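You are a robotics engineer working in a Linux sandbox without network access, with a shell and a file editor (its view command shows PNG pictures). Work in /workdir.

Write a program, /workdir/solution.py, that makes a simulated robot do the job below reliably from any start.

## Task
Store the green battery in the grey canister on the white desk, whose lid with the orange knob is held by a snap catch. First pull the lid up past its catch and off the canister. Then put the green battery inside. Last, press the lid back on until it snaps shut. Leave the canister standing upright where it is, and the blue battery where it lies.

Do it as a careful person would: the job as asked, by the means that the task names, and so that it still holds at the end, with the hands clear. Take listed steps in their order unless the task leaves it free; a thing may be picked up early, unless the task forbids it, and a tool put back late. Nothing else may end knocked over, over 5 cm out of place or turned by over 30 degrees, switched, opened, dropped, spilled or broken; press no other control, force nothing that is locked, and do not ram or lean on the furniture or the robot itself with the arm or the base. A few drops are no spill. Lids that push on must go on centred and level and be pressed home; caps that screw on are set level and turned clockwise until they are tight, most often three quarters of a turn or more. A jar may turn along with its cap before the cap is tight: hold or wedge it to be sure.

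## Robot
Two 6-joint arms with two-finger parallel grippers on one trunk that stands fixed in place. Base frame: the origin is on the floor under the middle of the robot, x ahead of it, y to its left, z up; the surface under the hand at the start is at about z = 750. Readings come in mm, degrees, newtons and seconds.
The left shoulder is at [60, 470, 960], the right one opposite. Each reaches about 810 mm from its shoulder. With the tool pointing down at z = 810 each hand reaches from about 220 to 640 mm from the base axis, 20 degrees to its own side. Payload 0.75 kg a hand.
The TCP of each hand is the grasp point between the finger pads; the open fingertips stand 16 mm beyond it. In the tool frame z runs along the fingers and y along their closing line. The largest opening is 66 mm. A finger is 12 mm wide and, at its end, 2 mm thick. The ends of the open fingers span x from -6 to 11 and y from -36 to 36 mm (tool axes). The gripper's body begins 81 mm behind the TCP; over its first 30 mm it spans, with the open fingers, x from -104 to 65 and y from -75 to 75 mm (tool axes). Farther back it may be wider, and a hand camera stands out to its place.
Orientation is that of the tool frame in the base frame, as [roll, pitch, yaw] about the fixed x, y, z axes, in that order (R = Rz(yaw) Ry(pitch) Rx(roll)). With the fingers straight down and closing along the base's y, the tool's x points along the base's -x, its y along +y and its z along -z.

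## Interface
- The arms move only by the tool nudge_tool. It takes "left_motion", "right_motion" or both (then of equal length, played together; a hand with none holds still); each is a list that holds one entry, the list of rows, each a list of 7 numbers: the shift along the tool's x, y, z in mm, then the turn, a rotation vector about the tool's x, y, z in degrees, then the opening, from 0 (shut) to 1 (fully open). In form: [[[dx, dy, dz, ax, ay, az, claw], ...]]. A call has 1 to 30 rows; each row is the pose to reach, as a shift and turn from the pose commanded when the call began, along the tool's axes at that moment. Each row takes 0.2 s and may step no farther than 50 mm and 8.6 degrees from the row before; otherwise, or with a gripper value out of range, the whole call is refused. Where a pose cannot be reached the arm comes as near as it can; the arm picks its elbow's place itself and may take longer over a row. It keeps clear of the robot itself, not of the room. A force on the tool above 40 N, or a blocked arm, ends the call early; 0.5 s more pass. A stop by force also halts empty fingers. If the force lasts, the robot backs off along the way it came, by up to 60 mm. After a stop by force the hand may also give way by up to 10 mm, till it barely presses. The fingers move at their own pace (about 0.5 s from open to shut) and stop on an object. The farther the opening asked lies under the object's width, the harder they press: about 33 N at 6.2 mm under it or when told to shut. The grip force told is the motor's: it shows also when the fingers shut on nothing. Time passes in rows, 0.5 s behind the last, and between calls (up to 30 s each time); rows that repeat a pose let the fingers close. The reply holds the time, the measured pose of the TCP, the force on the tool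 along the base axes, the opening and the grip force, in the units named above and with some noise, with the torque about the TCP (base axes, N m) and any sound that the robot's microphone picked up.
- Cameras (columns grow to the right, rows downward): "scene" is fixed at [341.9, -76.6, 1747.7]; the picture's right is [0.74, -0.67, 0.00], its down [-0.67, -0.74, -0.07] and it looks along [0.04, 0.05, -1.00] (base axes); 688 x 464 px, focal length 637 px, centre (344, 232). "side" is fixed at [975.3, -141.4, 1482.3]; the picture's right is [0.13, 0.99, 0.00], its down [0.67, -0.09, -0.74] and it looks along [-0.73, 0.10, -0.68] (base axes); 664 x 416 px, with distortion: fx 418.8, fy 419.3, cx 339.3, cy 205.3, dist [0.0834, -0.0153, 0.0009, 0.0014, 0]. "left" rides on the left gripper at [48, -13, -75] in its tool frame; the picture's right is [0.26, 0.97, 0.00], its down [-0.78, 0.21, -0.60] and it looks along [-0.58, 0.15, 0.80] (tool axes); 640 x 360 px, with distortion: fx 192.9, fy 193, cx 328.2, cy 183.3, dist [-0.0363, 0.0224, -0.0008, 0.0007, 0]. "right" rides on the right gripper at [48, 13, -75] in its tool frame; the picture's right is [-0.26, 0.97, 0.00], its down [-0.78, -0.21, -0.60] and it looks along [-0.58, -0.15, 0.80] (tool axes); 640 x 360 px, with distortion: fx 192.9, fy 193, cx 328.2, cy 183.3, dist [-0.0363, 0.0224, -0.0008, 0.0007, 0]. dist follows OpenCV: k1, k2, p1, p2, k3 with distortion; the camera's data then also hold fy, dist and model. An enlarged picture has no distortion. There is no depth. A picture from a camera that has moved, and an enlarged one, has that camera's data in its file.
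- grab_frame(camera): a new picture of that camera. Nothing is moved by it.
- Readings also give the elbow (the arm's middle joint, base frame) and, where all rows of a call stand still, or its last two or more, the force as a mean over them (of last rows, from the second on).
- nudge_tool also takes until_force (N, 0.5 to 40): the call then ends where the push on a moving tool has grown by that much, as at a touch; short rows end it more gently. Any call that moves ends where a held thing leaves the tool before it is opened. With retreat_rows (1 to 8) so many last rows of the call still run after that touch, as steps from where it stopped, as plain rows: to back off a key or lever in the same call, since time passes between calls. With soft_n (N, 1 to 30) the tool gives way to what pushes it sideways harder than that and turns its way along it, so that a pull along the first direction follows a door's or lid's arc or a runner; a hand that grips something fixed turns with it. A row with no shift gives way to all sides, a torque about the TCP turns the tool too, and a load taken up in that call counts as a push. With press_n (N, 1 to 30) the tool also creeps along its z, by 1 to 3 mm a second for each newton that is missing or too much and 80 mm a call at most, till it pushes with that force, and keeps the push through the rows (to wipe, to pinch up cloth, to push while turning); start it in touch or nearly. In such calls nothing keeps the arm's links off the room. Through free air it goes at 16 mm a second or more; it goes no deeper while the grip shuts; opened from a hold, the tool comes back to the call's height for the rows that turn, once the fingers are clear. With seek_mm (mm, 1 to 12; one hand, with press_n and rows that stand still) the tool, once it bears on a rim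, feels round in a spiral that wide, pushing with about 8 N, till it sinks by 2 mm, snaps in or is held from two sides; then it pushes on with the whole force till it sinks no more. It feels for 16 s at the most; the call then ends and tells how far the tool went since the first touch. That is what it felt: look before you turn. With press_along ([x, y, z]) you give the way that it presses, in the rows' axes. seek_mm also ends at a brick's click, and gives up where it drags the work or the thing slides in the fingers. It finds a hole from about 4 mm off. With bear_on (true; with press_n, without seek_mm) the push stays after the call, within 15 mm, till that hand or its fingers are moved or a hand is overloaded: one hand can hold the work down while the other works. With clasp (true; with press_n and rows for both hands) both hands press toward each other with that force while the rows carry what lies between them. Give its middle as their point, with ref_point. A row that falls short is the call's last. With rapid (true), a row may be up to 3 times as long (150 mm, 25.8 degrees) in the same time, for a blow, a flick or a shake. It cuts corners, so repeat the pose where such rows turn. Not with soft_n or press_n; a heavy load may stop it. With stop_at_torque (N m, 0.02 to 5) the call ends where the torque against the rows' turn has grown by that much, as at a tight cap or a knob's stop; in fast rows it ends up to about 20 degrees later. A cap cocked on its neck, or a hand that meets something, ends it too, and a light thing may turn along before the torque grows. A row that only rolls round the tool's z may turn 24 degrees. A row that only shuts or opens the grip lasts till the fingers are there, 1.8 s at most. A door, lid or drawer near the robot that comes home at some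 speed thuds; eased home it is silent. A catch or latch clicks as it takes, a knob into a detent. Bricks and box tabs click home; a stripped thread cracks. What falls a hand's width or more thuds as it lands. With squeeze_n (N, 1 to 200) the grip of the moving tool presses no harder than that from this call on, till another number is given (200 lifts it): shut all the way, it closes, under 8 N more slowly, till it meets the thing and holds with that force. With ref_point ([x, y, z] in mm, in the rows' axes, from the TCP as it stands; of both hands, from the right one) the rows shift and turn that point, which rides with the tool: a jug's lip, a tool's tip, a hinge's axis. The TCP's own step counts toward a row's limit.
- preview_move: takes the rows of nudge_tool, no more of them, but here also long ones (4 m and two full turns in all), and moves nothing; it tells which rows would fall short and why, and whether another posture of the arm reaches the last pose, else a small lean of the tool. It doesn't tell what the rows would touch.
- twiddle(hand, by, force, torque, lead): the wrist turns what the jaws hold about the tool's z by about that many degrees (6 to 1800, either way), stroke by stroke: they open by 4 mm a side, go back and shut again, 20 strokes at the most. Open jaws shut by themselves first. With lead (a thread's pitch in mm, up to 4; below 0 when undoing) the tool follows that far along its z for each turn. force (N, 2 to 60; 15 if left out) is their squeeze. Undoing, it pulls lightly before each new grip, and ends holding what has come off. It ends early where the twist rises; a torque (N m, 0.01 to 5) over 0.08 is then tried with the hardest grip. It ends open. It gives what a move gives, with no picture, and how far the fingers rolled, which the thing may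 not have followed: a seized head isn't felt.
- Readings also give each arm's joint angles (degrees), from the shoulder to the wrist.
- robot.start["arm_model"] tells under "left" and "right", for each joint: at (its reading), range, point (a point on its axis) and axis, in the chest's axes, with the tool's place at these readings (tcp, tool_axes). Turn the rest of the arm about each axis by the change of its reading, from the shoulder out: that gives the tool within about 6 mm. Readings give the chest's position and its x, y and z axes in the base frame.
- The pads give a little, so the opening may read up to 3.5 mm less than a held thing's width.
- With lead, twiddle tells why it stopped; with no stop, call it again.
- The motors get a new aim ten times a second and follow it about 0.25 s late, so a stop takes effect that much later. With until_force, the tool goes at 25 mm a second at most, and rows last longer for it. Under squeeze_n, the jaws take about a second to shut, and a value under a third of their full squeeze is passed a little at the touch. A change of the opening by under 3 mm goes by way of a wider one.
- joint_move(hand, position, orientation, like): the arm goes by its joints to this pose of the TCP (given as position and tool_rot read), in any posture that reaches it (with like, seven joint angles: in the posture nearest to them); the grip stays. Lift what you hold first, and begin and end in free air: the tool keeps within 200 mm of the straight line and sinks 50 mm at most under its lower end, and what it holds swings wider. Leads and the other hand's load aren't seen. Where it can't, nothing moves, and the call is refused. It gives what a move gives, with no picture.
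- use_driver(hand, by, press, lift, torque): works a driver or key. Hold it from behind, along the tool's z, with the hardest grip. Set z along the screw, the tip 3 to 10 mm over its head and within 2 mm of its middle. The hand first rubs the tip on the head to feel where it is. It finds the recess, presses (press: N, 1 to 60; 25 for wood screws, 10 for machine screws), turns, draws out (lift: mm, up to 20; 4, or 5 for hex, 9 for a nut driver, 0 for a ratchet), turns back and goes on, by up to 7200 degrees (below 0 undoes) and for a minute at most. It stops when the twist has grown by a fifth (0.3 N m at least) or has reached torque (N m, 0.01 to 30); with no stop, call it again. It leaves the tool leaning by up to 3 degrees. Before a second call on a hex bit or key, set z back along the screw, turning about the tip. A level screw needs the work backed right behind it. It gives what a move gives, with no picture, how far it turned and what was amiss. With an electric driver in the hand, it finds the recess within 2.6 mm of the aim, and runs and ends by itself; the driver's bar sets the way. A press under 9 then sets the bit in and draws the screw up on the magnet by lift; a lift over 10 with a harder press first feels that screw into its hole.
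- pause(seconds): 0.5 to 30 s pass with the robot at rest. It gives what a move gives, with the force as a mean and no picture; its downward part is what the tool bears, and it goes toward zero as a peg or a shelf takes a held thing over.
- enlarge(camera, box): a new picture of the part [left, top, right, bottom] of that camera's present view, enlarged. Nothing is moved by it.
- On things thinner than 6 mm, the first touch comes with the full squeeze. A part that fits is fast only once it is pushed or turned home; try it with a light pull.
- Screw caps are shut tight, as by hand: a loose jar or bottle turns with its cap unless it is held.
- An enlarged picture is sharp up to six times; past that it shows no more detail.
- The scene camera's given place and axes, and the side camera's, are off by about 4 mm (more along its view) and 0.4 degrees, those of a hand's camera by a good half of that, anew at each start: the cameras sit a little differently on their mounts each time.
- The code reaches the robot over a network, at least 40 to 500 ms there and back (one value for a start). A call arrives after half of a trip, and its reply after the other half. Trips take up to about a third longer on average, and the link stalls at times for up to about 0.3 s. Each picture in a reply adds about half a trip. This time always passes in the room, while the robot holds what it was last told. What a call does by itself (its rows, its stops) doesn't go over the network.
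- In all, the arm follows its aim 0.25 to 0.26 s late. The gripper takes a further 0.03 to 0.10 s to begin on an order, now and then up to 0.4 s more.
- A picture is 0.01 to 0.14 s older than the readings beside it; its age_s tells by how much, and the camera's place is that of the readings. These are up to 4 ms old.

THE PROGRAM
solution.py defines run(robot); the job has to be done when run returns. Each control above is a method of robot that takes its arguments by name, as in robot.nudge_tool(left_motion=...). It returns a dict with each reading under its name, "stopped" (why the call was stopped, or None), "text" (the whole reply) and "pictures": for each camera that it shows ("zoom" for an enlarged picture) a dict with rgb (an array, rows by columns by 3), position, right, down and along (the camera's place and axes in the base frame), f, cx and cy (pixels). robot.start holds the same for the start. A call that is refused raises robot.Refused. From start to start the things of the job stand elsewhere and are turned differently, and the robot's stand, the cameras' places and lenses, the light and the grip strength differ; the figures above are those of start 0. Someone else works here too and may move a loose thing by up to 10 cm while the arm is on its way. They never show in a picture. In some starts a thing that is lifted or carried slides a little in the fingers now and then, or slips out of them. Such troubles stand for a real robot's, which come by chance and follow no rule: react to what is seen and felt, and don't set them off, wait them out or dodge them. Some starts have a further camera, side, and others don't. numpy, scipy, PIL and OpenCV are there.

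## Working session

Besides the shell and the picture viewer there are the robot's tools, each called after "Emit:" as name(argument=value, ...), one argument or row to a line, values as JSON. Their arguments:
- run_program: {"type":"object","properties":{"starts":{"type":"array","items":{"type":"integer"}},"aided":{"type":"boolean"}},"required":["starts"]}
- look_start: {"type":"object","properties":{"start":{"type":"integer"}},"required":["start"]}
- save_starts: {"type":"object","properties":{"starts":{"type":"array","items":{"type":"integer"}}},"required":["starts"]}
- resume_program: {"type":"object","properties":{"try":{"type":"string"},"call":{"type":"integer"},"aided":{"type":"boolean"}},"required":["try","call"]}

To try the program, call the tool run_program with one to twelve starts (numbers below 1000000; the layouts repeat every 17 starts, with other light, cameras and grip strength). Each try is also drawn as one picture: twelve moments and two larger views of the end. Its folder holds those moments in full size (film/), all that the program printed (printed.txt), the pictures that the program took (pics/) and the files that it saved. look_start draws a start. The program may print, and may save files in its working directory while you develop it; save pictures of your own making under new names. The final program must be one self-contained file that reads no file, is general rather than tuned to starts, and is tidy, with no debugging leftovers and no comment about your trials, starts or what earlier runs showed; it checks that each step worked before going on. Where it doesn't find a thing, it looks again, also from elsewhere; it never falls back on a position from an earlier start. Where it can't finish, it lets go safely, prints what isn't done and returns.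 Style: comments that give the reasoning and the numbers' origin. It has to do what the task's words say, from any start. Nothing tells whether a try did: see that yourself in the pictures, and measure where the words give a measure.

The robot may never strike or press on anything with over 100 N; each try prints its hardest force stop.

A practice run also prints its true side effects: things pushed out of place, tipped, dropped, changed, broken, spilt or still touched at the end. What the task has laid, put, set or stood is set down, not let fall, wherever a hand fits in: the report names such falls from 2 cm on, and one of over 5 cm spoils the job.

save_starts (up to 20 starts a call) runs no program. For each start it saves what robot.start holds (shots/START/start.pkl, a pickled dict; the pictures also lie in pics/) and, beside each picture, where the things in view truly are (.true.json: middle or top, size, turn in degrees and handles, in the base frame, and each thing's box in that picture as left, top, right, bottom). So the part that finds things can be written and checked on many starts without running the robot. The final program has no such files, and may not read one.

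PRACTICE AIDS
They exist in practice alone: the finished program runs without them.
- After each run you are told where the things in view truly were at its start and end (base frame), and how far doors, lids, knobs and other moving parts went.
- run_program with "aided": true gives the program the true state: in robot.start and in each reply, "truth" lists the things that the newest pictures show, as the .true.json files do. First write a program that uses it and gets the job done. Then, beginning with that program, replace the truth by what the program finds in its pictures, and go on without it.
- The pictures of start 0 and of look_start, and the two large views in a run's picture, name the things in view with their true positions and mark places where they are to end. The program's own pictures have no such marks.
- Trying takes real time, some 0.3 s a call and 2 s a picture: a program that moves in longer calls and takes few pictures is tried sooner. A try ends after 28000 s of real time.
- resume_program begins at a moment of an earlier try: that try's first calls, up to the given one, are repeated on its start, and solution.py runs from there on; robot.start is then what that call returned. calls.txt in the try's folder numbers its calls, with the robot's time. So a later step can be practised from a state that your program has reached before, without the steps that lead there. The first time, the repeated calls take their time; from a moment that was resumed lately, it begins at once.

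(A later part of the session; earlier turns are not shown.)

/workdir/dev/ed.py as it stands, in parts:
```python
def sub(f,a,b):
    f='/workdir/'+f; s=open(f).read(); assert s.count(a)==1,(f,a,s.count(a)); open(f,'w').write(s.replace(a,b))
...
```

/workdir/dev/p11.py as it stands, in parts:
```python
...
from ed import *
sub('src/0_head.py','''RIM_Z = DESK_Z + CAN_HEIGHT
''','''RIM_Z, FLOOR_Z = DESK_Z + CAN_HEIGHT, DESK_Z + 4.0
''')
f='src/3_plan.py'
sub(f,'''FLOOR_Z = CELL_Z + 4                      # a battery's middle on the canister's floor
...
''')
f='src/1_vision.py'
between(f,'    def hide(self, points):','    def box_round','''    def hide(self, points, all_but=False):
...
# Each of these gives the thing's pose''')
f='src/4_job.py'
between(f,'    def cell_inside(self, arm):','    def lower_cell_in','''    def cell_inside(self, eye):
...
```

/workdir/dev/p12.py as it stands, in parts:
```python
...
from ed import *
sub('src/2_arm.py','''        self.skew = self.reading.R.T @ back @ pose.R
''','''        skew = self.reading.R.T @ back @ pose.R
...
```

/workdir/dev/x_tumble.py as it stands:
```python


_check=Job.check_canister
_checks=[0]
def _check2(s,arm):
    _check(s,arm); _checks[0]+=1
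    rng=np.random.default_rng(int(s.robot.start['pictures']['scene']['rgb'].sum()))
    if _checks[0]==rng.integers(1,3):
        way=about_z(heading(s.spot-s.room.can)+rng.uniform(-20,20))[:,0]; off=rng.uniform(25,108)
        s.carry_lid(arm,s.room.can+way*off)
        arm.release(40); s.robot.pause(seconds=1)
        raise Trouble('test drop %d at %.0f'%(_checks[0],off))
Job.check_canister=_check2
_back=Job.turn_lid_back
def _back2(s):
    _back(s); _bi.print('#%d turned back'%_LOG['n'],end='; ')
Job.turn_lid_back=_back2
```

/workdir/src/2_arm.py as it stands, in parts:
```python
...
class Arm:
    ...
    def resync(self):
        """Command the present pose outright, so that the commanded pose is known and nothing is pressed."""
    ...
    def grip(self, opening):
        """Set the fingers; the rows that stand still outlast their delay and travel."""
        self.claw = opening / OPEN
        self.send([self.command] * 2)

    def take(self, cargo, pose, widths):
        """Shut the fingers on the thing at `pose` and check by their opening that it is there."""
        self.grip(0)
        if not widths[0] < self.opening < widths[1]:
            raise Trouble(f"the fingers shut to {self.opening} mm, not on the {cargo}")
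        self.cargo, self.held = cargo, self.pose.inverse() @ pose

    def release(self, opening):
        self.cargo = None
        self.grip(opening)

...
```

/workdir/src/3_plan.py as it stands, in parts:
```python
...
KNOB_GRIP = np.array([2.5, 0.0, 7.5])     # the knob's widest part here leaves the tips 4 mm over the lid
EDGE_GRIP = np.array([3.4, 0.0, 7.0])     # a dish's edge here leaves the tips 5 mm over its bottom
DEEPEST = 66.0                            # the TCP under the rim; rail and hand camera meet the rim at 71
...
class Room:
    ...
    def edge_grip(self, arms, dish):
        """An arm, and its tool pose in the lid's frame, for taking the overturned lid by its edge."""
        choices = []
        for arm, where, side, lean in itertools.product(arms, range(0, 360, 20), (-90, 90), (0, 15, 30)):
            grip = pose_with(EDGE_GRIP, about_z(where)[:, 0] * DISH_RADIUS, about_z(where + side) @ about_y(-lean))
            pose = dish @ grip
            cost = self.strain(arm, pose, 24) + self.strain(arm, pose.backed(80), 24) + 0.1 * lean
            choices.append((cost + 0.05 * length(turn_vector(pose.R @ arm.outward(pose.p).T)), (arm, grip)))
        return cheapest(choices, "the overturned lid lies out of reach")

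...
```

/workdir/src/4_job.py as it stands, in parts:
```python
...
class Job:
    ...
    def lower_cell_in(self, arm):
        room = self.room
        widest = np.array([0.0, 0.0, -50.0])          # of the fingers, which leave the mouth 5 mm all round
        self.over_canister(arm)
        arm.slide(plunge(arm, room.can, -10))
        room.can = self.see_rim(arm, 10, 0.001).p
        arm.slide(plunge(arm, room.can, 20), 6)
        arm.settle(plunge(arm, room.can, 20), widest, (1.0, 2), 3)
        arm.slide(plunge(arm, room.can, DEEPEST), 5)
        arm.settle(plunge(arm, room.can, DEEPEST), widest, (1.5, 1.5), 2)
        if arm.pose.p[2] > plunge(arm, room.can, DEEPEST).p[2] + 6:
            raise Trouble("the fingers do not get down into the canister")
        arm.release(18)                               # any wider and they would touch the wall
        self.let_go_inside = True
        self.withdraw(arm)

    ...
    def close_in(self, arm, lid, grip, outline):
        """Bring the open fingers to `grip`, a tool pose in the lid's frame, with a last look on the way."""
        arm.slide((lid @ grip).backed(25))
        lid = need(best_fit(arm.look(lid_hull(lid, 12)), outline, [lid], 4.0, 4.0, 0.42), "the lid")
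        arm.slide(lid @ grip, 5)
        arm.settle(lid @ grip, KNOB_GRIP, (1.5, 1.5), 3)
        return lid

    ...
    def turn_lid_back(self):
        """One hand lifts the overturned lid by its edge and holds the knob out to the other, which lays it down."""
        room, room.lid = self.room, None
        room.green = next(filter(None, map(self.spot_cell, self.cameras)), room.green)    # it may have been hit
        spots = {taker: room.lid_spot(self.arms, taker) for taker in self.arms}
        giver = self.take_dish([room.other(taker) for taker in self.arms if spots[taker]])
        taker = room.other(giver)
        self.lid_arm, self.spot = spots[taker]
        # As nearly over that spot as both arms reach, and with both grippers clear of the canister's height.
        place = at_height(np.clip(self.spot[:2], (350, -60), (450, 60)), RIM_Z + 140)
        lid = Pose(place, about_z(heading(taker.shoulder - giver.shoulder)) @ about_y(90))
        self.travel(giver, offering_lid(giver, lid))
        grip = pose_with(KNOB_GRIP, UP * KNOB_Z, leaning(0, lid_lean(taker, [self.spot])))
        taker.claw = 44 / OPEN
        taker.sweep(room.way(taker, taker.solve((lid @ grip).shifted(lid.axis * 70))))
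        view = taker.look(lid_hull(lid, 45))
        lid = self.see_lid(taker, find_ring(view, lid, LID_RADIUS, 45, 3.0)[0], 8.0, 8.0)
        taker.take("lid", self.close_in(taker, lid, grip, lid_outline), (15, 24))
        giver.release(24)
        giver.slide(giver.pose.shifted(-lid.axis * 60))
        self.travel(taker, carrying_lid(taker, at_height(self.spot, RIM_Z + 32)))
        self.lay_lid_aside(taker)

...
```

Emit:
run_program(
  starts=[810000,810001,810002,810003,810004,810005,810006,810007,810016],
  aided=true,
)

```text
start 810000: the program ran to its end; ended at 354 s after 240 calls; force stops 0; side effects: none; picture: runs/051_start810000/film.png
truly, at the start (base frame, mm): canister middle [294.0, -88.0, 817.0], turned 63.0 degrees; aa battery middle [521.0, 36.0, 757.0], turned -81.0 degrees; lid middle [294.0, -88.0, 893.0], turned 63.0 degrees; aa battery middle [231.0, -192.0, 757.0], turned -45.0 degrees
truly, at the end (base frame, mm): canister middle [299.0, -92.0, 817.0], turned 66.0 degrees; aa battery middle [303.0, -86.0, 761.0], turned -119.0 degrees; lid middle [299.0, -92.0, 893.0], turned -11.0 degrees; aa battery middle [231.0, -192.0, 757.0], turned -45.0 degrees
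#22 'pop'}; #34 'thud'}; #35 Trouble: test drop 1 at 100.
#106 turned back; #177 Trouble: the canister has moved.
#231 'snap'}; #240 Done: the green battery is in the canister and the lid has snapped shut.

start 810001: the program ran to its end; ended at 301 s after 192 calls; force stops 0; side effects: none; picture: runs/051_start810001/film.png
truly, at the start (base frame, mm): canister middle [296.0, -7.0, 817.0], turned -35.0 degrees; aa battery middle [587.0, -41.0, 757.0], turned 15.0 degrees; lid middle [296.0, -7.0, 893.0], turned -35.0 degrees; aa battery middle [246.0, -207.0, 757.0], turned -45.0 degrees
truly, at the end (base frame, mm): canister middle [301.0, -9.0, 817.0], turned -30.0 degrees; aa battery middle [302.0, -3.0, 761.0], turned 68.0 degrees; aa battery middle [246.0, -207.0, 757.0], turned -45.0 degrees; lid middle [301.0, -9.0, 893.0], turned -115.0 degrees
#21 'pop'}; #31 'thud'}; #32 Trouble: test drop 1 at 96.
#104 turned back; #183 'snap'}; #192 Done: the green battery is in the canister and the lid has snapped shut.

start 810002: the program ran to its end; ended at 381 s after 259 calls; force stops 0; side effects: none; picture: runs/051_start810002/film.png
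truly, at the start (base frame, mm): canister middle [236.0, 65.0, 817.0], turned -177.0 degrees; aa battery middle [308.0, 289.0, 757.0], turned 76.0 degrees; lid middle [236.0, 65.0, 893.0], turned -177.0 degrees
truly, at the end (base frame, mm): canister middle [237.0, 65.0, 817.0], turned -176.0 degrees; lid middle [237.0, 65.0, 893.0], turned -77.0 degrees
truly, parts that move: ctrl key slides from 0 (shut) to 2 (open) mm: -0 at the start, -0 to -0 on the way, -0 at the end; shift key slides from 0 (shut) to 2 (open) mm: -0 at the start, -0 to -0 on the way, -0 at the end; caps key slides from 0 (shut) to 2 (open) mm: -0 at the start, -0 to -0 on the way, -0 at the end; tab key slides from 0 (shut) to 2 (open) mm: -0 at the start, -0 to -0 on the way, -0 at the end; esc key slides from 0 (shut) to 2 (open) mm: -0 at the start, -0 to -0 on the way, -0 at the end; alt key slides from 0 (shut) to 2 (open) mm: -0 at the start, -0 to -0 on the way, -0 at the end; one key slides from 0 (shut) to 2 (open) mm: -0 at the start, -0 to -0 on the way, -0 at the end; letter q key slides from 0 (shut) to 2 (open) mm: -0 at the start, -0 to -0 on the way, -0 at the end
#22 'pop'}; #65 Trouble: the left arm's move ended early: the battery slipped out of the fingers.
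#140 Trouble: test drop 2 at 26.
#212 turned back; #250 'snap'}; #259 Done: the green battery is in the canister and the lid has snapped shut.

start 810003: the program ran to its end; ended at 555 s after 366 calls; force stops 0; side effects: none; picture: runs/051_start810003/film.png
truly, at the start (base frame, mm): canister middle [383.0, -63.0, 817.0], turned 46.0 degrees; aa battery middle [562.0, 39.0, 757.0], turned -162.0 degrees; lid middle [383.0, -63.0, 893.0], turned 46.0 degrees; aa battery middle [337.0, -165.0, 757.0], turned -45.0 degrees
truly, at the end (base frame, mm): canister middle [382.0, -63.0, 817.0], turned 46.0 degrees; aa battery middle [377.0, -63.0, 761.0], turned 56.0 degrees; aa battery middle [337.0, -165.0, 757.0], turned -45.0 degrees
truly, parts that move: ctrl key slides from 0 (shut) to 2 (open) mm: -0 at the start, -0 to -0 on the way, -0 at the end; shift key slides from 0 (shut) to 2 (open) mm: -0 at the start, -0 to -0 on the way, -0 at the end; caps key slides from 0 (shut) to 2 (open) mm: -0 at the start, -0 to -0 on the way, -0 at the end; tab key slides from 0 (shut) to 2 (open) mm: -0 at the start, -0 to -0 on the way, -0 at the end; esc key slides from 0 (shut) to 2 (open) mm: -0 at the start, -0 to -0 on the way, -0 at the end; alt key slides from 0 (shut) to 2 (open) mm: -0 at the start, -0 to -0 on the way, -0 at the end; one key slides from 0 (shut) to 2 (open) mm: -0 at the start, -0 to -0 on the way, -0 at the end; letter a key slides from 0 (shut) to 2 (open) mm: -0 at the start, -0 to -0 on the way, -0 at the end
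#20 'pop'}; #193 Trouble: test drop 2 at 57.
#219 Trouble: the overturned lid lies out of reach.
#243 Trouble: the overturned lid lies out of reach.
#268 Trouble: the overturned lid lies out of reach.
#292 Trouble: the overturned lid lies out of reach.
#316 Trouble: the overturned lid lies out of reach.
#341 Trouble: the overturned lid lies out of reach.
#365 Trouble: the overturned lid lies out of reach.
#366 Not done: the lid is not snapped back on.

start 810004: the program ran to its end; ended at 420 s after 261 calls; force stops 0; side effects: none; picture: runs/051_start810004/film.png
truly, at the start (base frame, mm): canister middle [327.0, -132.0, 817.0], turned 21.0 degrees; aa battery middle [531.0, -57.0, 757.0], turned -14.0 degrees; lid middle [327.0, -132.0, 893.0], turned 21.0 degrees; aa battery middle [353.0, -313.0, 757.0], turned -45.0 degrees
truly, at the end (base frame, mm): canister middle [327.0, -139.0, 817.0], turned 22.0 degrees; aa battery middle [327.0, -136.0, 761.0], turned 53.0 degrees; lid middle [327.0, -139.0, 893.0], turned -124.0 degrees; aa battery middle [353.0, -313.0, 757.0], turned -45.0 degrees
truly, parts that move: ctrl key slides from 0 (shut) to 2 (open) mm: -0 at the start, -0 to -0 on the way, -0 at the end; shift key slides from 0 (shut) to 2 (open) mm: -0 at the start, -0 to -0 on the way, -0 at the end; caps key slides from 0 (shut) to 2 (open) mm: -0 at the start, -0 to -0 on the way, -0 at the end; tab key slides from 0 (shut) to 2 (open) mm: -0 at the start, -0 to -0 on the way, -0 at the end; alt key slides from 0 (shut) to 2 (open) mm: -0 at the start, -0 to -0 on the way, -0 at the end; esc key slides from 0 (shut) to 2 (open) mm: -0 at the start, -0 to -0 on the way, -0 at the end; one key slides from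 0 (shut) to 2 (open) mm: -0 at the start, -0 to -0 on the way, -0 at the end; letter a key slides from 0 (shut) to 2 (open) mm: -0 at the start, -0 to -0 on the way, -0 at the end
#21 'pop'}; #31 'thud'}; #32 Trouble: test drop 1 at 63.
#72 Trouble: the right arm's move ended early: the lid's edge slipped out of the fingers.
#146 turned back; #213 Trouble: the left arm's move ended early: the lid slipped out of the fingers.
#258 'snap'}; #261 Done: the green battery is in the canister and the lid has snapped shut.

start 810005: the program ran to its end; ended at 359 s after 206 calls; force stops 0; side effects: none; picture: runs/051_start810005/film.png
truly, at the start (base frame, mm): canister middle [469.0, 57.0, 817.0], turned -174.0 degrees; aa battery middle [582.0, 136.0, 757.0], turned 133.0 degrees; lid middle [469.0, 57.0, 893.0], turned -174.0 degrees; aa battery middle [337.0, -166.0, 757.0], turned -45.0 degrees
truly, at the end (base frame, mm): canister middle [467.0, 56.0, 817.0], turned -174.0 degrees; aa battery middle [582.0, 136.0, 757.0], turned 133.0 degrees; aa battery middle [337.0, -166.0, 757.0], turned -45.0 degrees
#22 'pop'}; #32 'thud'}; #33 Trouble: test drop 1 at 92.
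#59 Trouble: the overturned lid lies out of reach.
#83 Trouble: the overturned lid lies out of reach.
#108 Trouble: the overturned lid lies out of reach.
#132 Trouble: the overturned lid lies out of reach.
#156 Trouble: the overturned lid lies out of reach.
#180 Trouble: the overturned lid lies out of reach.
#205 Trouble: the overturned lid lies out of reach.
#206 Not done: the lid is not off the canister; the green battery is not in the canister; the lid is not snapped back on.

start 810006: the program ran to its end; ended at 662 s after 393 calls; force stops 0; side effects: canister/cap was dropped, not set down; picture: runs/051_start810006/film.png
truly, at the start (base frame, mm): canister middle [352.0, -74.0, 817.0], turned -139.0 degrees; aa battery middle [521.0, -68.0, 757.0], turned 31.0 degrees; lid middle [352.0, -74.0, 893.0], turned -139.0 degrees; aa battery middle [358.0, -318.0, 757.0], turned -45.0 degrees
truly, at the end (base frame, mm): canister middle [352.0, -67.0, 817.0], turned -138.0 degrees; lid middle [352.0, -67.0, 893.0], turned -84.0 degrees; aa battery middle [358.0, -318.0, 757.0], turned -45.0 degrees
truly, parts that move: ctrl key slides from 0 (shut) to 2 (open) mm: -0 at the start, -0 to -0 on the way, -0 at the end; shift key slides from 0 (shut) to 2 (open) mm: -0 at the start, -0 to -0 on the way, -0 at the end; caps key slides from 0 (shut) to 2 (open) mm: -0 at the start, -0 to -0 on the way, -0 at the end; tab key slides from 0 (shut) to 2 (open) mm: -0 at the start, -0 to -0 on the way, -0 at the end; alt key slides from 0 (shut) to 2 (open) mm: -0 at the start, -0 to -0 on the way, -0 at the end; esc key slides from 0 (shut) to 2 (open) mm: -0 at the start, -0 to -0 on the way, -0 at the end; letter a key slides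 from 0 (shut) to 2 (open) mm: -0 at the start, -0 to -0 on the way, -0 at the end; letter z key slides from 0 (shut) to 2 (open) mm: -0 at the start, -0 to -0 on the way, -0 at the end
#23 'pop'}; #114 Trouble: test drop 2 at 41.
#155 Trouble: the right arm's move ended early: the lid's edge slipped out of the fingers.
#206 Trouble: the left arm's move ended early: stopped in row 2 (right hand): the held thing left the tool; the commanded pose is now the measured one.
#207 'thud'}; #251 Trouble: the left arm's move ended early: the lid's edge slipped out of the fingers.
#324 turned back; #348 'thud'}; #349 Trouble: the right arm's move ended early: the lid slipped out of the fingers.
#384 'snap'}; #393 Done: the green battery is in the canister and the lid has snapped shut.

start 810007: the program ran to its end; ended at 463 s after 302 calls; force stops 0; side effects: none; picture: runs/051_start810007/film.png
truly, at the start (base frame, mm): canister middle [294.0, -86.0, 817.0], turned -98.0 degrees; aa battery middle [488.0, -18.0, 757.0], turned -169.0 degrees; lid middle [294.0, -86.0, 893.0], turned -98.0 degrees; aa battery middle [267.0, -235.0, 757.0], turned -45.0 degrees
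truly, at the end (base frame, mm): canister middle [294.0, -96.0, 817.0], turned -101.0 degrees; aa battery middle [293.0, -98.0, 761.0], turned -126.0 degrees; lid middle [294.0, -96.0, 893.0], turned 134.0 degrees; aa battery middle [267.0, -235.0, 757.0], turned -45.0 degrees
truly, parts that move: ctrl key slides from 0 (shut) to 2 (open) mm: -0 at the start, -0 to -0 on the way, -0 at the end; shift key slides from 0 (shut) to 2 (open) mm: -0 at the start, -0 to -0 on the way, -0 at the end; caps key slides from 0 (shut) to 2 (open) mm: -0 at the start, -0 to -0 on the way, -0 at the end; tab key slides from 0 (shut) to 2 (open) mm: -0 at the start, -0 to -0 on the way, -0 at the end; alt key slides from 0 (shut) to 2 (open) mm: -0 at the start, -0 to -0 on the way, -0 at the end
#18 'pop'}; #31 Trouble: test drop 1 at 106.
#69 Trouble: the right arm's move ended early: the lid's edge slipped out of the fingers.
#142 turned back; #181 Trouble: the battery has slid in the fingers.
#217 Trouble: the battery has slid in the fingers.
#298 'snap'}; #302 Done: the green battery is in the canister and the lid has snapped shut.

start 810016: the program ran to its end; ended at 340 s after 226 calls; force stops 0; side effects: none; picture: runs/051_start810016/film.png
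truly, at the start (base frame, mm): canister middle [433.0, -61.0, 817.0], turned -67.0 degrees; aa battery middle [592.0, -66.0, 757.0], turned -172.0 degrees; lid middle [433.0, -61.0, 893.0], turned -67.0 degrees; aa battery middle [259.0, -290.0, 757.0], turned -45.0 degrees
truly, at the end (base frame, mm): canister middle [437.0, -68.0, 817.0], turned -69.0 degrees; aa battery middle [259.0, -290.0, 757.0], turned -45.0 degrees; lid middle [437.0, -68.0, 893.0], turned -147.0 degrees
truly, parts that move: ctrl key slides from 0 (shut) to 2 (open) mm: -0 at the start, -0 to -0 on the way, -0 at the end; shift key slides from 0 (shut) to 2 (open) mm: -0 at the start, -0 to -0 on the way, -0 at the end; caps key slides from 0 (shut) to 2 (open) mm: -0 at the start, -0 to -0 on the way, -0 at the end; tab key slides from 0 (shut) to 2 (open) mm: -0 at the start, -0 to -0 on the way, -0 at the end; esc key slides from 0 (shut) to 2 (open) mm: -0 at the start, -0 to -0 on the way, -0 at the end; alt key slides from 0 (shut) to 2 (open) mm: -0 at the start, -0 to -0 on the way, -0 at the end; one key slides from 0 (shut) to 2 (open) mm: -0 at the start, -0 to -0 on the way, -0 at the end; letter a key slides from 0 (shut) to 2 (open) mm: -0 at the start, -0 to -0 on the way, -0 at the end
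#18 'pop'}; #106 'thud'}; #107 Trouble: test drop 2 at 97.
#179 turned back; #219 'snap'}; #226 Done: the green battery is in the canister and the lid has snapped shut.
```

```bash
cd /workdir; t(){ echo "== $1"; awk -v a=$2 -v b=$3 '{n=substr($1,2)+0; if (n>=a&&n<=b) print}' runs/051_start$1/trace.txt | sed -E 's/(share [0-9.]*).*/\1/' | awk '/fit dish/{s=$NF; if($1!=k){if(k)print l; k=$1; m=-1} if(s>m){m=s;l=$0}; next} {if(k){print l;k=""} print} END{if(k)print l}' | grep -v "fit rim\|fit fingers" | cut -c1-160; }; t 810003 217 219; t 810005 57 59; t 810004 59 72; t 810007 58 69; t 810006 148 155; t 810006 190 207; t 810006 244 251
```

```text
== 810003
#217 t293 << lid_spot None
#217 t293 << lid_spot right [ 489.9 -240.5  750. ] 0
#217 t293 >> take_dish
#219 t293 fit dish p [ 615.6 -253.4  797. ] d [  9.6 -12.   -1.3] axis [-23.7  16.9 -49.4] share 0.79
#219 t293 >> free_hands
#219 t293 >> put_lid_on
== 810005
#57 t89 << lid_spot left [ 440.1 -118.8  750. ] 42
#57 t89 << lid_spot right [608.1 -94.8 750. ] 40
#57 t89 >> take_dish
#59 t89 fit dish p [716.8 -34.7 790.8] d [ 4.6 -6.4  2.7] axis [-25.   16.7 -48.8] share 0.78
#59 t89 >> free_hands
#59 t89 >> take_lid_off
== 810004
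#61 t95 fit dish p [ 491.7 -245.   793.2] d [-1.3  4.2  1.5] axis [ 30.8   7.5 -47.7] share 0.85
#64 t99 fit dish p [ 489.3 -252.6  789. ] d [-8.8 -2.8  3.1] axis [ 23.6  28.2 -43.9] share 0.85
#64 t99 >> close_in right
#66 t102 fit dish p [ 497.8 -237.2  791.8] d [-1.  -0.5  0.6] axis [ -7.6 -27.6 -49.6] share 0.87
#68 settle True rounds 1 [1.1 1.4 1.3] -> [ 0.3  0.3 -0.6] [ 0.2 -0.1  0.2] q [ 31.  46.  69. -22.  73.   4.]
#69 grip right (0,) -> 0.8
#71 nudge_tool {'stopped': 'stopped in row 12 (right hand): the held thing left the tool; the commanded pose is now the measured one'}
#72 t112 >> free_hands
#72 t112 >> take_lid_off
== 810007
#59 t93 fit dish p [ 379.1 -298.8  794.8] d [-11.   10.7  19.9] axis [ 24.2  -3.4 -51.8] share 0.90
#62 t96 fit dish p [ 383.8 -290.3  792.6] d [ 1.4 -3.6  1.5] axis [  6.1 -28.5 -49.3] share 0.97
#62 t96 >> close_in right
#64 t100 fit dish p [ 383.2 -290.   793.5] d [-0.6  0.4  0.9] axis [  6.2 -29.2 -48.9] share 0.88
#65 settle True rounds 0 [ 0.6  0.6 -0.7] -> [ 0.6  0.6 -0.7] [0.4 0.3 0.2] q [ 36.  29. 102. -28.  69.  24.]
#66 grip right (0,) -> 1.4
#68 nudge_tool {'stopped': 'stopped in row 1 (right hand): the held thing left the tool; the commanded pose is now the measured one'}
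#69 t107 >> free_hands
== 810006
#149 t219 fit dish p [ 400.8 -274.9  789. ] d [1.1 0.4 1.4] axis [ 17.9  21.7 -49.9] share 0.87
#151 settle True rounds 1 [-0.4 -1.5 -1.5] -> [-0.1 -0.3 -1.4] [-0.1  0.5  0.1] q [  17.   20.  126.   69.   14. -103.]
#152 grip right (0,) -> 0.6
#154 nudge_tool {'stopped': 'stopped in row 1 (right hand): the held thing left the tool; the commanded pose is now the measured one'}
#155 t228 >> free_hands
== 810006
#190 settle True rounds 0 [0.2 0.4 0.1] -> [0.2 0.4 0.1] [0.4 0.  0.1] q [ 30.  35.  88. -19.  66.  22.]
#191 grip right (0,) -> 0.6
#198 t319 fit lid p [ 474.9   68.7 1040.4] d [-3.1  8.7 17.4] axis [-4.7 57.1 -0.7] share 0.85
#198 t319 >> close_in left
#200 t322 fit lid p [ 475.4   68.9 1038.9] d [ 0.5  0.3 -1.5] axis [-4.9 57.1 -1. ] share 0.90
#204 settle True rounds 3 [ 0.4  0.9 -4.7] -> [ 0.2 -0.7  0.9] [-0.1 -0.  -0.7] q [-23.  19.  93. -78.  58. -76.]
#205 nudge_tool {'stopped': 'stopped in row 2 (right hand): the held thing left the tool; the commanded pose is now the measured one'}
#206 t328 >> free_hands
#207 nudge_tool {'heard': 'thud'}
#207 grip left (29.8,) -> 29.9
== 810006
#245 t408 fit dish p [464.9 165.9 790.3] d [ 0.4 -0.8 -0.1] axis [  1.9  27.1 -50.4] share 0.88
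#245 t408 >> close_in left
#247 t412 fit dish p [465.4 165.4 792.3] d [ 0.5 -0.6  2. ] axis [  3.2  28.6 -49.5] share 0.79
#248 settle True rounds 0 [ 0.5 -1.   0.3] -> [ 0.5 -1.   0.3] [-0.3 -0.2 -0.1] q [-40.  48.  65.  21.  71.  16.]
#249 grip left (0,) -> 1.1
#250 nudge_tool {'stopped': 'stopped in row 8 (left hand): the held thing left the tool; the commanded pose is now the measured one'}
#251 t419 >> free_hands
```

```bash
cd /workdir; cat > /tmp/e.py <<'EOF'
import sys; sys.path.insert(0,'dev')
from ed import *
H,V,A,P,J=['src/'+f for f in ('0_head.py','1_vision.py','2_arm.py','3_plan.py','4_job.py')]
sub(P,'''np.array([3.4, 0.0, 7.0])     # a dish's edge here leaves the tips 5 mm over its bottom''','''np.array([3.4, 0.0, 4.0])     # a dish's edge here leaves the tips 2 mm over its bottom''')
sub(P,'(0, 15, 30)):','(0, 15, 30, 45)):')
sub(J,'''        self.let_go_inside = True
''','''        room.green, self.let_go_inside = arm.pose @ arm.held, True
''')
sub(J,'''        taker.take("lid", self.close_in(taker, lid, grip, lid_outline), (15, 24))
        giver.release(24)
''','''        lid = self.close_in(taker, lid, grip, lid_outline)
        with contextlib.suppress(Trouble):            # no harm if the lid leaves the giver as these fingers shut
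            taker.grip(0)
        taker.take("lid", lid, (15, 24))
        giver.release(24)
        giver.resync()
''')
EOF
python3 /tmp/e.py; dev/build.sh dev/x_tumble.py
f=""; for r in 810002 810006 810016; do n=$(grep -h ">> put_lid_on" runs/051_start$r/trace.txt | tail -1 | cut -d' ' -f1 | tr -d '#'); f="$f $(ls runs/051_start$r/fit_*_rim.jpg | awk -F'fit_' -v n=$n '{split($2,a,"_"); if (a[1]+0>n+7 && a[1]+0<n+14) print}' | tail -1)"; done; python3 dev/mont.py /tmp/m.png 3 0.55 $f
```

```text
1753 solution.py
```

View /tmp/m.png

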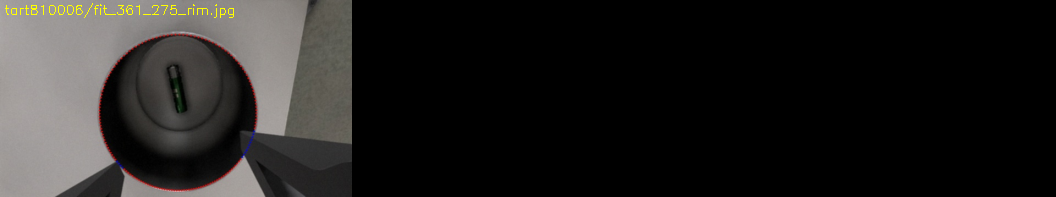

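```bash
cd /workdir; for r in 810002 810016; do grep -h "cell_inside" runs/051_start$r/trace.txt | tail -1;  grep -ho "aa  \[[^]]*\] t[0-9]*" runs/051_start$r/trace.txt | tail -2; done
```

```text
#107 t144 << cell_inside True
aa  [236, 71, 761] t176
aa  [305, -12, 757] t0
#75 t99 << cell_inside True
aa  [444, -55, 761] t2
aa  [445, -57, 761] t0
```

Emit:
run_program(
  starts=[810003,810006,810007,810008,810009,810010,810011,810012,810013,810014,810015],
  aided=true,
)

```text
start 810003: the program ran to its end; ended at 528 s after 354 calls; force stops 0; side effects: none; picture: runs/052_start810003/film.png
truly, at the start (base frame, mm): canister middle [383.0, -63.0, 817.0], turned 46.0 degrees; aa battery middle [562.0, 39.0, 757.0], turned -162.0 degrees; lid middle [383.0, -63.0, 893.0], turned 46.0 degrees; aa battery middle [337.0, -165.0, 757.0], turned -45.0 degrees
truly, at the end (base frame, mm): canister middle [384.0, -66.0, 817.0], turned 47.0 degrees; lid middle [383.0, -66.0, 894.0], turned -86.0 degrees; aa battery middle [337.0, -165.0, 757.0], turned -45.0 degrees
truly, parts that move: ctrl key slides from 0 (shut) to 2 (open) mm: -0 at the start, -0 to -0 on the way, -0 at the end; shift key slides from 0 (shut) to 2 (open) mm: -0 at the start, -0 to -0 on the way, -0 at the end; caps key slides from 0 (shut) to 2 (open) mm: -0 at the start, -0 to -0 on the way, -0 at the end; tab key slides from 0 (shut) to 2 (open) mm: -0 at the start, -0 to -0 on the way, -0 at the end; esc key slides from 0 (shut) to 2 (open) mm: -0 at the start, -0 to -0 on the way, -0 at the end; alt key slides from 0 (shut) to 2 (open) mm: -0 at the start, -0 to -0 on the way, -0 at the end; one key slides from 0 (shut) to 2 (open) mm: -0 at the start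, -0 to -0 on the way, -0 at the end; letter a key slides from 0 (shut) to 2 (open) mm: -0 at the start, -0 to -0 on the way, -0 at the end
#20 'pop'}; #189 Trouble: test drop 2 at 57.
#228 Trouble: the right arm does not reach [ 504.   56. 1025.].
#307 turned back; #349 'snap'}; #354 Done: the green battery is in the canister and the lid has snapped shut.

start 810006: the program ran to its end; ended at 349 s after 228 calls; force stops 0; side effects: none; picture: runs/052_start810006/film.png
truly, at the start (base frame, mm): canister middle [352.0, -74.0, 817.0], turned -139.0 degrees; aa battery middle [521.0, -68.0, 757.0], turned 31.0 degrees; lid middle [352.0, -74.0, 893.0], turned -139.0 degrees; aa battery middle [358.0, -318.0, 757.0], turned -45.0 degrees
truly, at the end (base frame, mm): canister middle [349.0, -79.0, 817.0], turned -139.0 degrees; lid middle [349.0, -80.0, 894.0], turned 162.0 degrees; aa battery middle [358.0, -318.0, 757.0], turned -45.0 degrees
truly, parts that move: ctrl key slides from 0 (shut) to 2 (open) mm: -0 at the start, -0 to -0 on the way, -0 at the end; shift key slides from 0 (shut) to 2 (open) mm: -0 at the start, -0 to -0 on the way, -0 at the end; caps key slides from 0 (shut) to 2 (open) mm: -0 at the start, -0 to -0 on the way, -0 at the end; tab key slides from 0 (shut) to 2 (open) mm: -0 at the start, -0 to -0 on the way, -0 at the end; alt key slides from 0 (shut) to 2 (open) mm: -0 at the start, -0 to -0 on the way, -0 at the end; esc key slides from 0 (shut) to 2 (open) mm: -0 at the start, -0 to -0 on the way, -0 at the end; letter a key slides from 0 (shut) to 2 (open) mm: -0 at the start, -0 to -0 on the way, -0 at the end; letter z key slides from 0 (shut) to 2 (open) mm: -0 at the start, -0 to -0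 on the way, -0 at the end
#20 'pop'}; #108 Trouble: test drop 2 at 41.
#181 turned back; #223 'snap'}; #228 Done: the green battery is in the canister and the lid has snapped shut.

start 810007: the program ran to its end; ended at 377 s after 228 calls; force stops 0; side effects: none; picture: runs/052_start810007/film.png
truly, at the start (base frame, mm): canister middle [294.0, -86.0, 817.0], turned -98.0 degrees; aa battery middle [488.0, -18.0, 757.0], turned -169.0 degrees; lid middle [294.0, -86.0, 893.0], turned -98.0 degrees; aa battery middle [267.0, -235.0, 757.0], turned -45.0 degrees
truly, at the end (base frame, mm): canister middle [291.0, -93.0, 817.0], turned -101.0 degrees; aa battery middle [277.0, -109.0, 761.0], turned -130.0 degrees; lid middle [291.0, -93.0, 893.0], turned -162.0 degrees; aa battery middle [267.0, -235.0, 757.0], turned -45.0 degrees
#19 'pop'}; #31 'thud'}; #32 Trouble: test drop 1 at 80.
#64 Trouble: the right arm does not reach [ 330. -343.  836.].
#140 turned back; #219 'snap'}; #228 Done: the green battery is in the canister and the lid has snapped shut.

start 810008: the program ran to its end; ended at 219 s after 121 calls; force stops 0; side effects: none; picture: runs/052_start810008/film.png
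truly, at the start (base frame, mm): canister middle [315.0, -18.0, 817.0], turned -149.0 degrees; aa battery middle [557.0, 107.0, 757.0], turned -113.0 degrees; lid middle [315.0, -18.0, 893.0], turned -149.0 degrees; aa battery middle [202.0, -163.0, 757.0], turned -45.0 degrees
truly, at the end (base frame, mm): canister middle [315.0, -13.0, 817.0], turned -149.0 degrees; aa battery middle [317.0, -11.0, 761.0], turned -67.0 degrees; aa battery middle [202.0, -163.0, 757.0], turned -45.0 degrees; lid middle [315.0, -13.0, 893.0], turned -26.0 degrees
truly, parts that move: ctrl key slides from 0 (shut) to 2 (open) mm: -0 at the start, -0 to -0 on the way, -0 at the end; caps key slides from 0 (shut) to 2 (open) mm: -0 at the start, -0 to -0 on the way, -0 at the end; shift key slides from 0 (shut) to 2 (open) mm: -0 at the start, -0 to -0 on the way, -0 at the end; tab key slides from 0 (shut) to 2 (open) mm: -0 at the start, -0 to -0 on the way, -0 at the end; letter a key slides from 0 (shut) to 2 (open) mm: -0 at the start, -0 to -0 on the way, -0 at the end; alt key slides from 0 (shut) to 2 (open) mm: -0 at the start, -0 to -0 on the way, -0 at the end; letter z key slides from 0 (shut) to 2 (open) mm: -0 at the start, -0 to -0 on the way, -0 at the end; letter s key slides from 0 (shut) to 2 (open) mm: -0 at the start, -0 to -0 on the way, -0 at the end
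#21 'pop'}; #32 Trouble: test drop 1 at 49.
#112 'snap'}; #121 Done: the green battery is in the canister and the lid has snapped shut.

start 810009: the program ran to its end; ended at 375 s after 237 calls; force stops 0; side effects: none; picture: runs/052_start810009/film.png
truly, at the start (base frame, mm): canister middle [261.0, -76.0, 817.0], turned -109.0 degrees; aa battery middle [494.0, 74.0, 757.0], turned 52.0 degrees; lid middle [261.0, -76.0, 893.0], turned -109.0 degrees; aa battery middle [211.0, -171.0, 757.0], turned -45.0 degrees
truly, at the end (base frame, mm): canister middle [266.0, -81.0, 817.0], turned -105.0 degrees; aa battery middle [260.0, -88.0, 761.0], turned 63.0 degrees; lid middle [266.0, -81.0, 893.0], turned 109.0 degrees; aa battery middle [211.0, -171.0, 757.0], turned -45.0 degrees
truly, parts that move: esc key slides from 0 (shut) to 2 (open) mm: -0 at the start, -0 to -0 on the way, -0 at the end; tab key slides from 0 (shut) to 2 (open) mm: -0 at the start, -0 to -0 on the way, -0 at the end; ctrl key slides from 0 (shut) to 2 (open) mm: -0 at the start, -0 to -0 on the way, -0 at the end; caps key slides from 0 (shut) to 2 (open) mm: -0 at the start, -0 to -0 on the way, -0 at the end; shift key slides from 0 (shut) to 2 (open) mm: -0 at the start, -0 to -0 on the way, -0 at the end; one key slides from 0 (shut) to 2 (open) mm: -0 at the start, -0 to -0 on the way, -0 at the end; letter q key slides from 0 (shut) to 2 (open) mm: -0 at the start, -0 to -0 on the way, -0 at the end; letter a key slides from 0 (shut) to 2 (open) mm: -0 at the start, -0 to -0 on the way, -0 at the end
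#19 'pop'}; #31 'thud'}; #32 Trouble: test drop 1 at 33.
#70 Trouble: the right arm's move ended early: the lid's edge slipped out of the fingers.
#147 turned back; #228 'snap'}; #237 Done: the green battery is in the canister and the lid has snapped shut.

start 810010: the program ran to its end; ended at 389 s after 242 calls; force stops 0; side effects: none; picture: runs/052_start810010/film.png
truly, at the start (base frame, mm): canister middle [333.0, 5.0, 817.0], turned -14.0 degrees; aa battery middle [496.0, -79.0, 757.0], turned -124.0 degrees; lid middle [333.0, 5.0, 893.0], turned -14.0 degrees; aa battery middle [293.0, -209.0, 757.0], turned -45.0 degrees
truly, at the end (base frame, mm): canister middle [336.0, -9.0, 817.0], turned -12.0 degrees; aa battery middle [341.0, -10.0, 761.0], turned -110.0 degrees; aa battery middle [293.0, -209.0, 757.0], turned -45.0 degrees; lid middle [336.0, -9.0, 893.0], turned -31.0 degrees
truly, parts that move: ctrl key slides from 0 (shut) to 2 (open) mm: -0 at the start, -0 to -0 on the way, -0 at the end; caps key slides from 0 (shut) to 2 (open) mm: -0 at the start, -0 to -0 on the way, -0 at the end; shift key slides from 0 (shut) to 2 (open) mm: -0 at the start, -0 to -0 on the way, -0 at the end; tab key slides from 0 (shut) to 2 (open) mm: -0 at the start, -0 to -0 on the way, -0 at the end; alt key slides from 0 (shut) to 2 (open) mm: -0 at the start, -0 to -0 on the way, -0 at the end; esc key slides from 0 (shut) to 2 (open) mm: -0 at the start, -0 to -0 on the way, -0 at the end; one key slides from 0 (shut) to 2 (open) mm: -0 at the start, -0 to -0 on the way, -0 at the end; letter a key slides from 0 (shut) to 2 (open) mm: -0 at the start, -0 to -0 on the way, -0 at the end
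#22 'pop'}; #33 Trouble: test drop 1 at 36.
#76 Trouble: the hand camera does not show the lid.
#157 turned back; #233 'snap'}; #242 Done: the green battery is in the canister and the lid has snapped shut.

start 810011: the program ran to its end; ended at 388 s after 241 calls; force stops 0; side effects: none; picture: runs/052_start810011/film.png
truly, at the start (base frame, mm): canister middle [337.0, 0.0, 817.0], turned 5.0 degrees; aa battery middle [547.0, 20.0, 757.0], turned -176.0 degrees; lid middle [337.0, 0.0, 893.0], turned 5.0 degrees; aa battery middle [333.0, -169.0, 757.0], turned -45.0 degrees
truly, at the end (base frame, mm): canister middle [337.0, -4.0, 817.0], turned 5.0 degrees; lid middle [337.0, -4.0, 893.0], turned -113.0 degrees; aa battery middle [333.0, -169.0, 757.0], turned -45.0 degrees
truly, parts that move: caps key slides from 0 (shut) to 2 (open) mm: -0 at the start, -0 to -0 on the way, -0 at the end; esc key slides from 0 (shut) to 2 (open) mm: -0 at the start, -0 to -0 on the way, -0 at the end; tab key slides from 0 (shut) to 2 (open) mm: -0 at the start, -0 to -0 on the way, -0 at the end; shift key slides from 0 (shut) to 2 (open) mm: -0 at the start, -0 to -0 on the way, -0 at the end; one key slides from 0 (shut) to 2 (open) mm: -0 at the start, -0 to -0 on the way, -0 at the end; ctrl key slides from 0 (shut) to 2 (open) mm: -0 at the start, -0 to -0 on the way, -0 at the end; alt key slides from 0 (shut) to 2 (open) mm: -0 at the start, -0 to -0 on the way, -0 at the end
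#25 'pop'}; #120 'thud'}; #121 Trouble: test drop 2 at 103.
#193 turned back; #232 'snap'}; #241 Done: the green battery is in the canister and the lid has snapped shut.

start 810012: the program ran to its end; ended at 334 s after 238 calls; force stops 0; side effects: none; picture: runs/052_start810012/film.png
truly, at the start (base frame, mm): canister middle [328.0, -89.0, 817.0], turned 129.0 degrees; aa battery middle [518.0, -49.0, 757.0], turned 111.0 degrees; lid middle [328.0, -89.0, 893.0], turned 129.0 degrees; aa battery middle [328.0, -246.0, 757.0], turned -45.0 degrees
truly, at the end (base frame, mm): canister middle [329.0, -99.0, 817.0], turned 131.0 degrees; lid middle [329.0, -99.0, 893.0], turned 5.0 degrees; aa battery middle [328.0, -246.0, 757.0], turned -45.0 degrees
truly, parts that move: ctrl key slides from 0 (shut) to 2 (open) mm: -0 at the start, -0 to -0 on the way, -0 at the end; shift key slides from 0 (shut) to 2 (open) mm: -0 at the start, -0 to -0 on the way, -0 at the end; caps key slides from 0 (shut) to 2 (open) mm: -0 at the start, -0 to -0 on the way, -0 at the end; tab key slides from 0 (shut) to 2 (open) mm: -0 at the start, -0 to -0 on the way, -0 at the end; esc key slides from 0 (shut) to 2 (open) mm: -0 at the start, -0 to -0 on the way, -0 at the end; alt key slides from 0 (shut) to 2 (open) mm: -0 at the start, -0 to -0 on the way, -0 at the end; letter a key slides from 0 (shut) to 2 (open) mm: -0 at the start, -0 to -0 on the way, -0 at the end; one key slides from 0 (shut) to 2 (open) mm: -0 at the start, -0 to -0 on the way, -0 at the end
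#21 'pop'}; #113 'thud'}; #114 Trouble: test drop 2 at 96.
#189 turned back; #229 'snap'}; #238 Done: the green battery is in the canister and the lid has snapped shut.

start 810013: the program ran to its end; ended at 353 s after 191 calls; force stops 0; side effects: none; picture: runs/052_start810013/film.png
truly, at the start (base frame, mm): canister middle [313.0, -38.0, 817.0], turned 88.0 degrees; aa battery middle [525.0, -17.0, 757.0], turned 67.0 degrees; lid middle [313.0, -38.0, 893.0], turned 88.0 degrees; aa battery middle [233.0, -264.0, 757.0], turned -45.0 degrees
truly, at the end (base frame, mm): canister middle [315.0, -44.0, 817.0], turned 89.0 degrees; aa battery middle [316.0, -44.0, 761.0], turned 57.0 degrees; aa battery middle [233.0, -264.0, 757.0], turned -45.0 degrees; lid middle [315.0, -44.0, 893.0], turned 10.0 degrees
truly, parts that move: ctrl key slides from 0 (shut) to 2 (open) mm: -0 at the start, -0 to -0 on the way, -0 at the end; shift key slides from 0 (shut) to 2 (open) mm: -0 at the start, -0 to -0 on the way, -0 at the end; caps key slides from 0 (shut) to 2 (open) mm: -0 at the start, -0 to -0 on the way, -0 at the end; tab key slides from 0 (shut) to 2 (open) mm: -0 at the start, -0 to -0 on the way, -0 at the end; esc key slides from 0 (shut) to 2 (open) mm: -0 at the start, -0 to -0 on the way, -0 at the end; alt key slides from 0 (shut) to 2 (open) mm: -0 at the start, -0 to -0 on the way, -0 at the end; letter z key slides from 0 (shut) to 2 (open) mm: -0 at the start, -0 to -0 on the way, -0 at the end; space key slides from 0 (shut) to 2 (open) mm: -0 at the start, -0 to -0 on the way, -0 at the end
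#21 'pop'}; #32 Trouble: test drop 1 at 34.
#104 turned back; #182 'snap'}; #191 Done: the green battery is in the canister and the lid has snapped shut.

start 810014: the program ran to its end; ended at 456 s after 305 calls; force stops 7, the hardest at 50 N; side effects: none; picture: runs/052_start810014/film.png
truly, at the start (base frame, mm): canister middle [327.0, -106.0, 817.0], turned 113.0 degrees; aa battery middle [452.0, -33.0, 757.0], turned -112.0 degrees; lid middle [327.0, -106.0, 893.0], turned 113.0 degrees; aa battery middle [258.0, -244.0, 757.0], turned -45.0 degrees
truly, at the end (base frame, mm): canister middle [332.0, -98.0, 817.0], turned 118.0 degrees; aa battery middle [328.0, -105.0, 761.0], turned 63.0 degrees; aa battery middle [258.0, -244.0, 757.0], turned -45.0 degrees; lid middle [393.0, -201.0, 772.0], turned 94.0 degrees
truly, parts that move: ctrl key slides from 0 (shut) to 2 (open) mm: -0 at the start, -0 to -0 on the way, -0 at the end; shift key slides from 0 (shut) to 2 (open) mm: -0 at the start, -0 to -0 on the way, -0 at the end; caps key slides from 0 (shut) to 2 (open) mm: -0 at the start, -0 to -0 on the way, -0 at the end; tab key slides from 0 (shut) to 2 (open) mm: -0 at the start, -0 to -0 on the way, -0 at the end; esc key slides from 0 (shut) to 2 (open) mm: -0 at the start, -0 to -0 on the way, -0 at the end; alt key slides from 0 (shut) to 2 (open) mm: -0 at the start, -0 to -0 on the way, -0 at the end; letter a key slides from 0 (shut) to 2 (open) mm: -0 at the start, -0 to -0 on the way, -0 at the end; letter z key slides from 0 (shut) to 2 (open) mm: -0 at the start, -0 to -0 on the way, -0 at the end
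#23 'pop'}; #151 'thud'}; #152 Trouble: test drop 2 at 100.
#173 Trouble: the right arm's move ended early: stopped in row 1 (right hand): the force on the tool passed its limit at 42 N (the readings are from after the stop); the commanded pose is now the measured 
#195 Trouble: the right arm's move ended early: stopped in row 1 (right hand): the force on the tool passed its limit at 43 N (the readings are from after the stop); the commanded pose is now the measured 
#216 Trouble: the right arm's move ended early: stopped in row 1 (right hand): the force on the tool passed its limit at 42 N (the readings are from after the stop); the commanded pose is now the measured 
#237 Trouble: the right arm's move ended early: stopped in row 1 (right hand): the force on the tool passed its limit at 41 N (the readings are from after the stop); the commanded pose is now the measured 
#259 Trouble: the right arm's move ended early: stopped in row 1 (right hand): the force on the tool passed its limit at 50 N (the readings are from after the stop); the commanded pose is now the measured 
#281 Trouble: the right arm's move ended early: stopped in row 1 (right hand): the force on the tool passed its limit at 45 N (the readings are from after the stop); the commanded pose is now the measured 
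#303 Trouble: the right arm's move ended early: stopped in row 1 (right hand): the force on the tool passed its limit at 50 N (the readings are from after the stop); the commanded pose is now the measured 
#305 Not done: the lid is not snapped back on.

start 810015: the program ran to its end; ended at 381 s after 241 calls; force stops 0; side effects: none; picture: runs/052_start810015/film.png
truly, at the start (base frame, mm): canister middle [358.0, -113.0, 817.0], turned -139.0 degrees; aa battery middle [632.0, -138.0, 757.0], turned -7.0 degrees; lid middle [358.0, -113.0, 893.0], turned -139.0 degrees; aa battery middle [353.0, -243.0, 757.0], turned -45.0 degrees
truly, at the end (base frame, mm): canister middle [356.0, -116.0, 817.0], turned -144.0 degrees; lid middle [356.0, -116.0, 893.0], turned 107.0 degrees; aa battery middle [353.0, -243.0, 757.0], turned -45.0 degrees
truly, parts that move: ctrl key slides from 0 (shut) to 2 (open) mm: -0 at the start, -0 to -0 on the way, -0 at the end; shift key slides from 0 (shut) to 2 (open) mm: -0 at the start, -0 to -0 on the way, -0 at the end; caps key slides from 0 (shut) to 2 (open) mm: -0 at the start, -0 to -0 on the way, -0 at the end; tab key slides from 0 (shut) to 2 (open) mm: -0 at the start, -0 to -0 on the way, -0 at the end; alt key slides from 0 (shut) to 2 (open) mm: -0 at the start, -0 to -0 on the way, -0 at the end; esc key slides from 0 (shut) to 2 (open) mm: -0 at the start, -0 to -0 on the way, -0 at the end; letter z key slides from 0 (shut) to 2 (open) mm: -0 at the start, -0 to -0 on the way, -0 at the end; letter a key slides from 0 (shut) to 2 (open) mm: -0 at the start, -0 to -0 on the way, -0 at the end
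#23 'pop'}; #118 'thud'}; #119 Trouble: test drop 2 at 92.
#192 turned back; #232 'snap'}; #241 Done: the green battery is in the canister and the lid has snapped shut.
```

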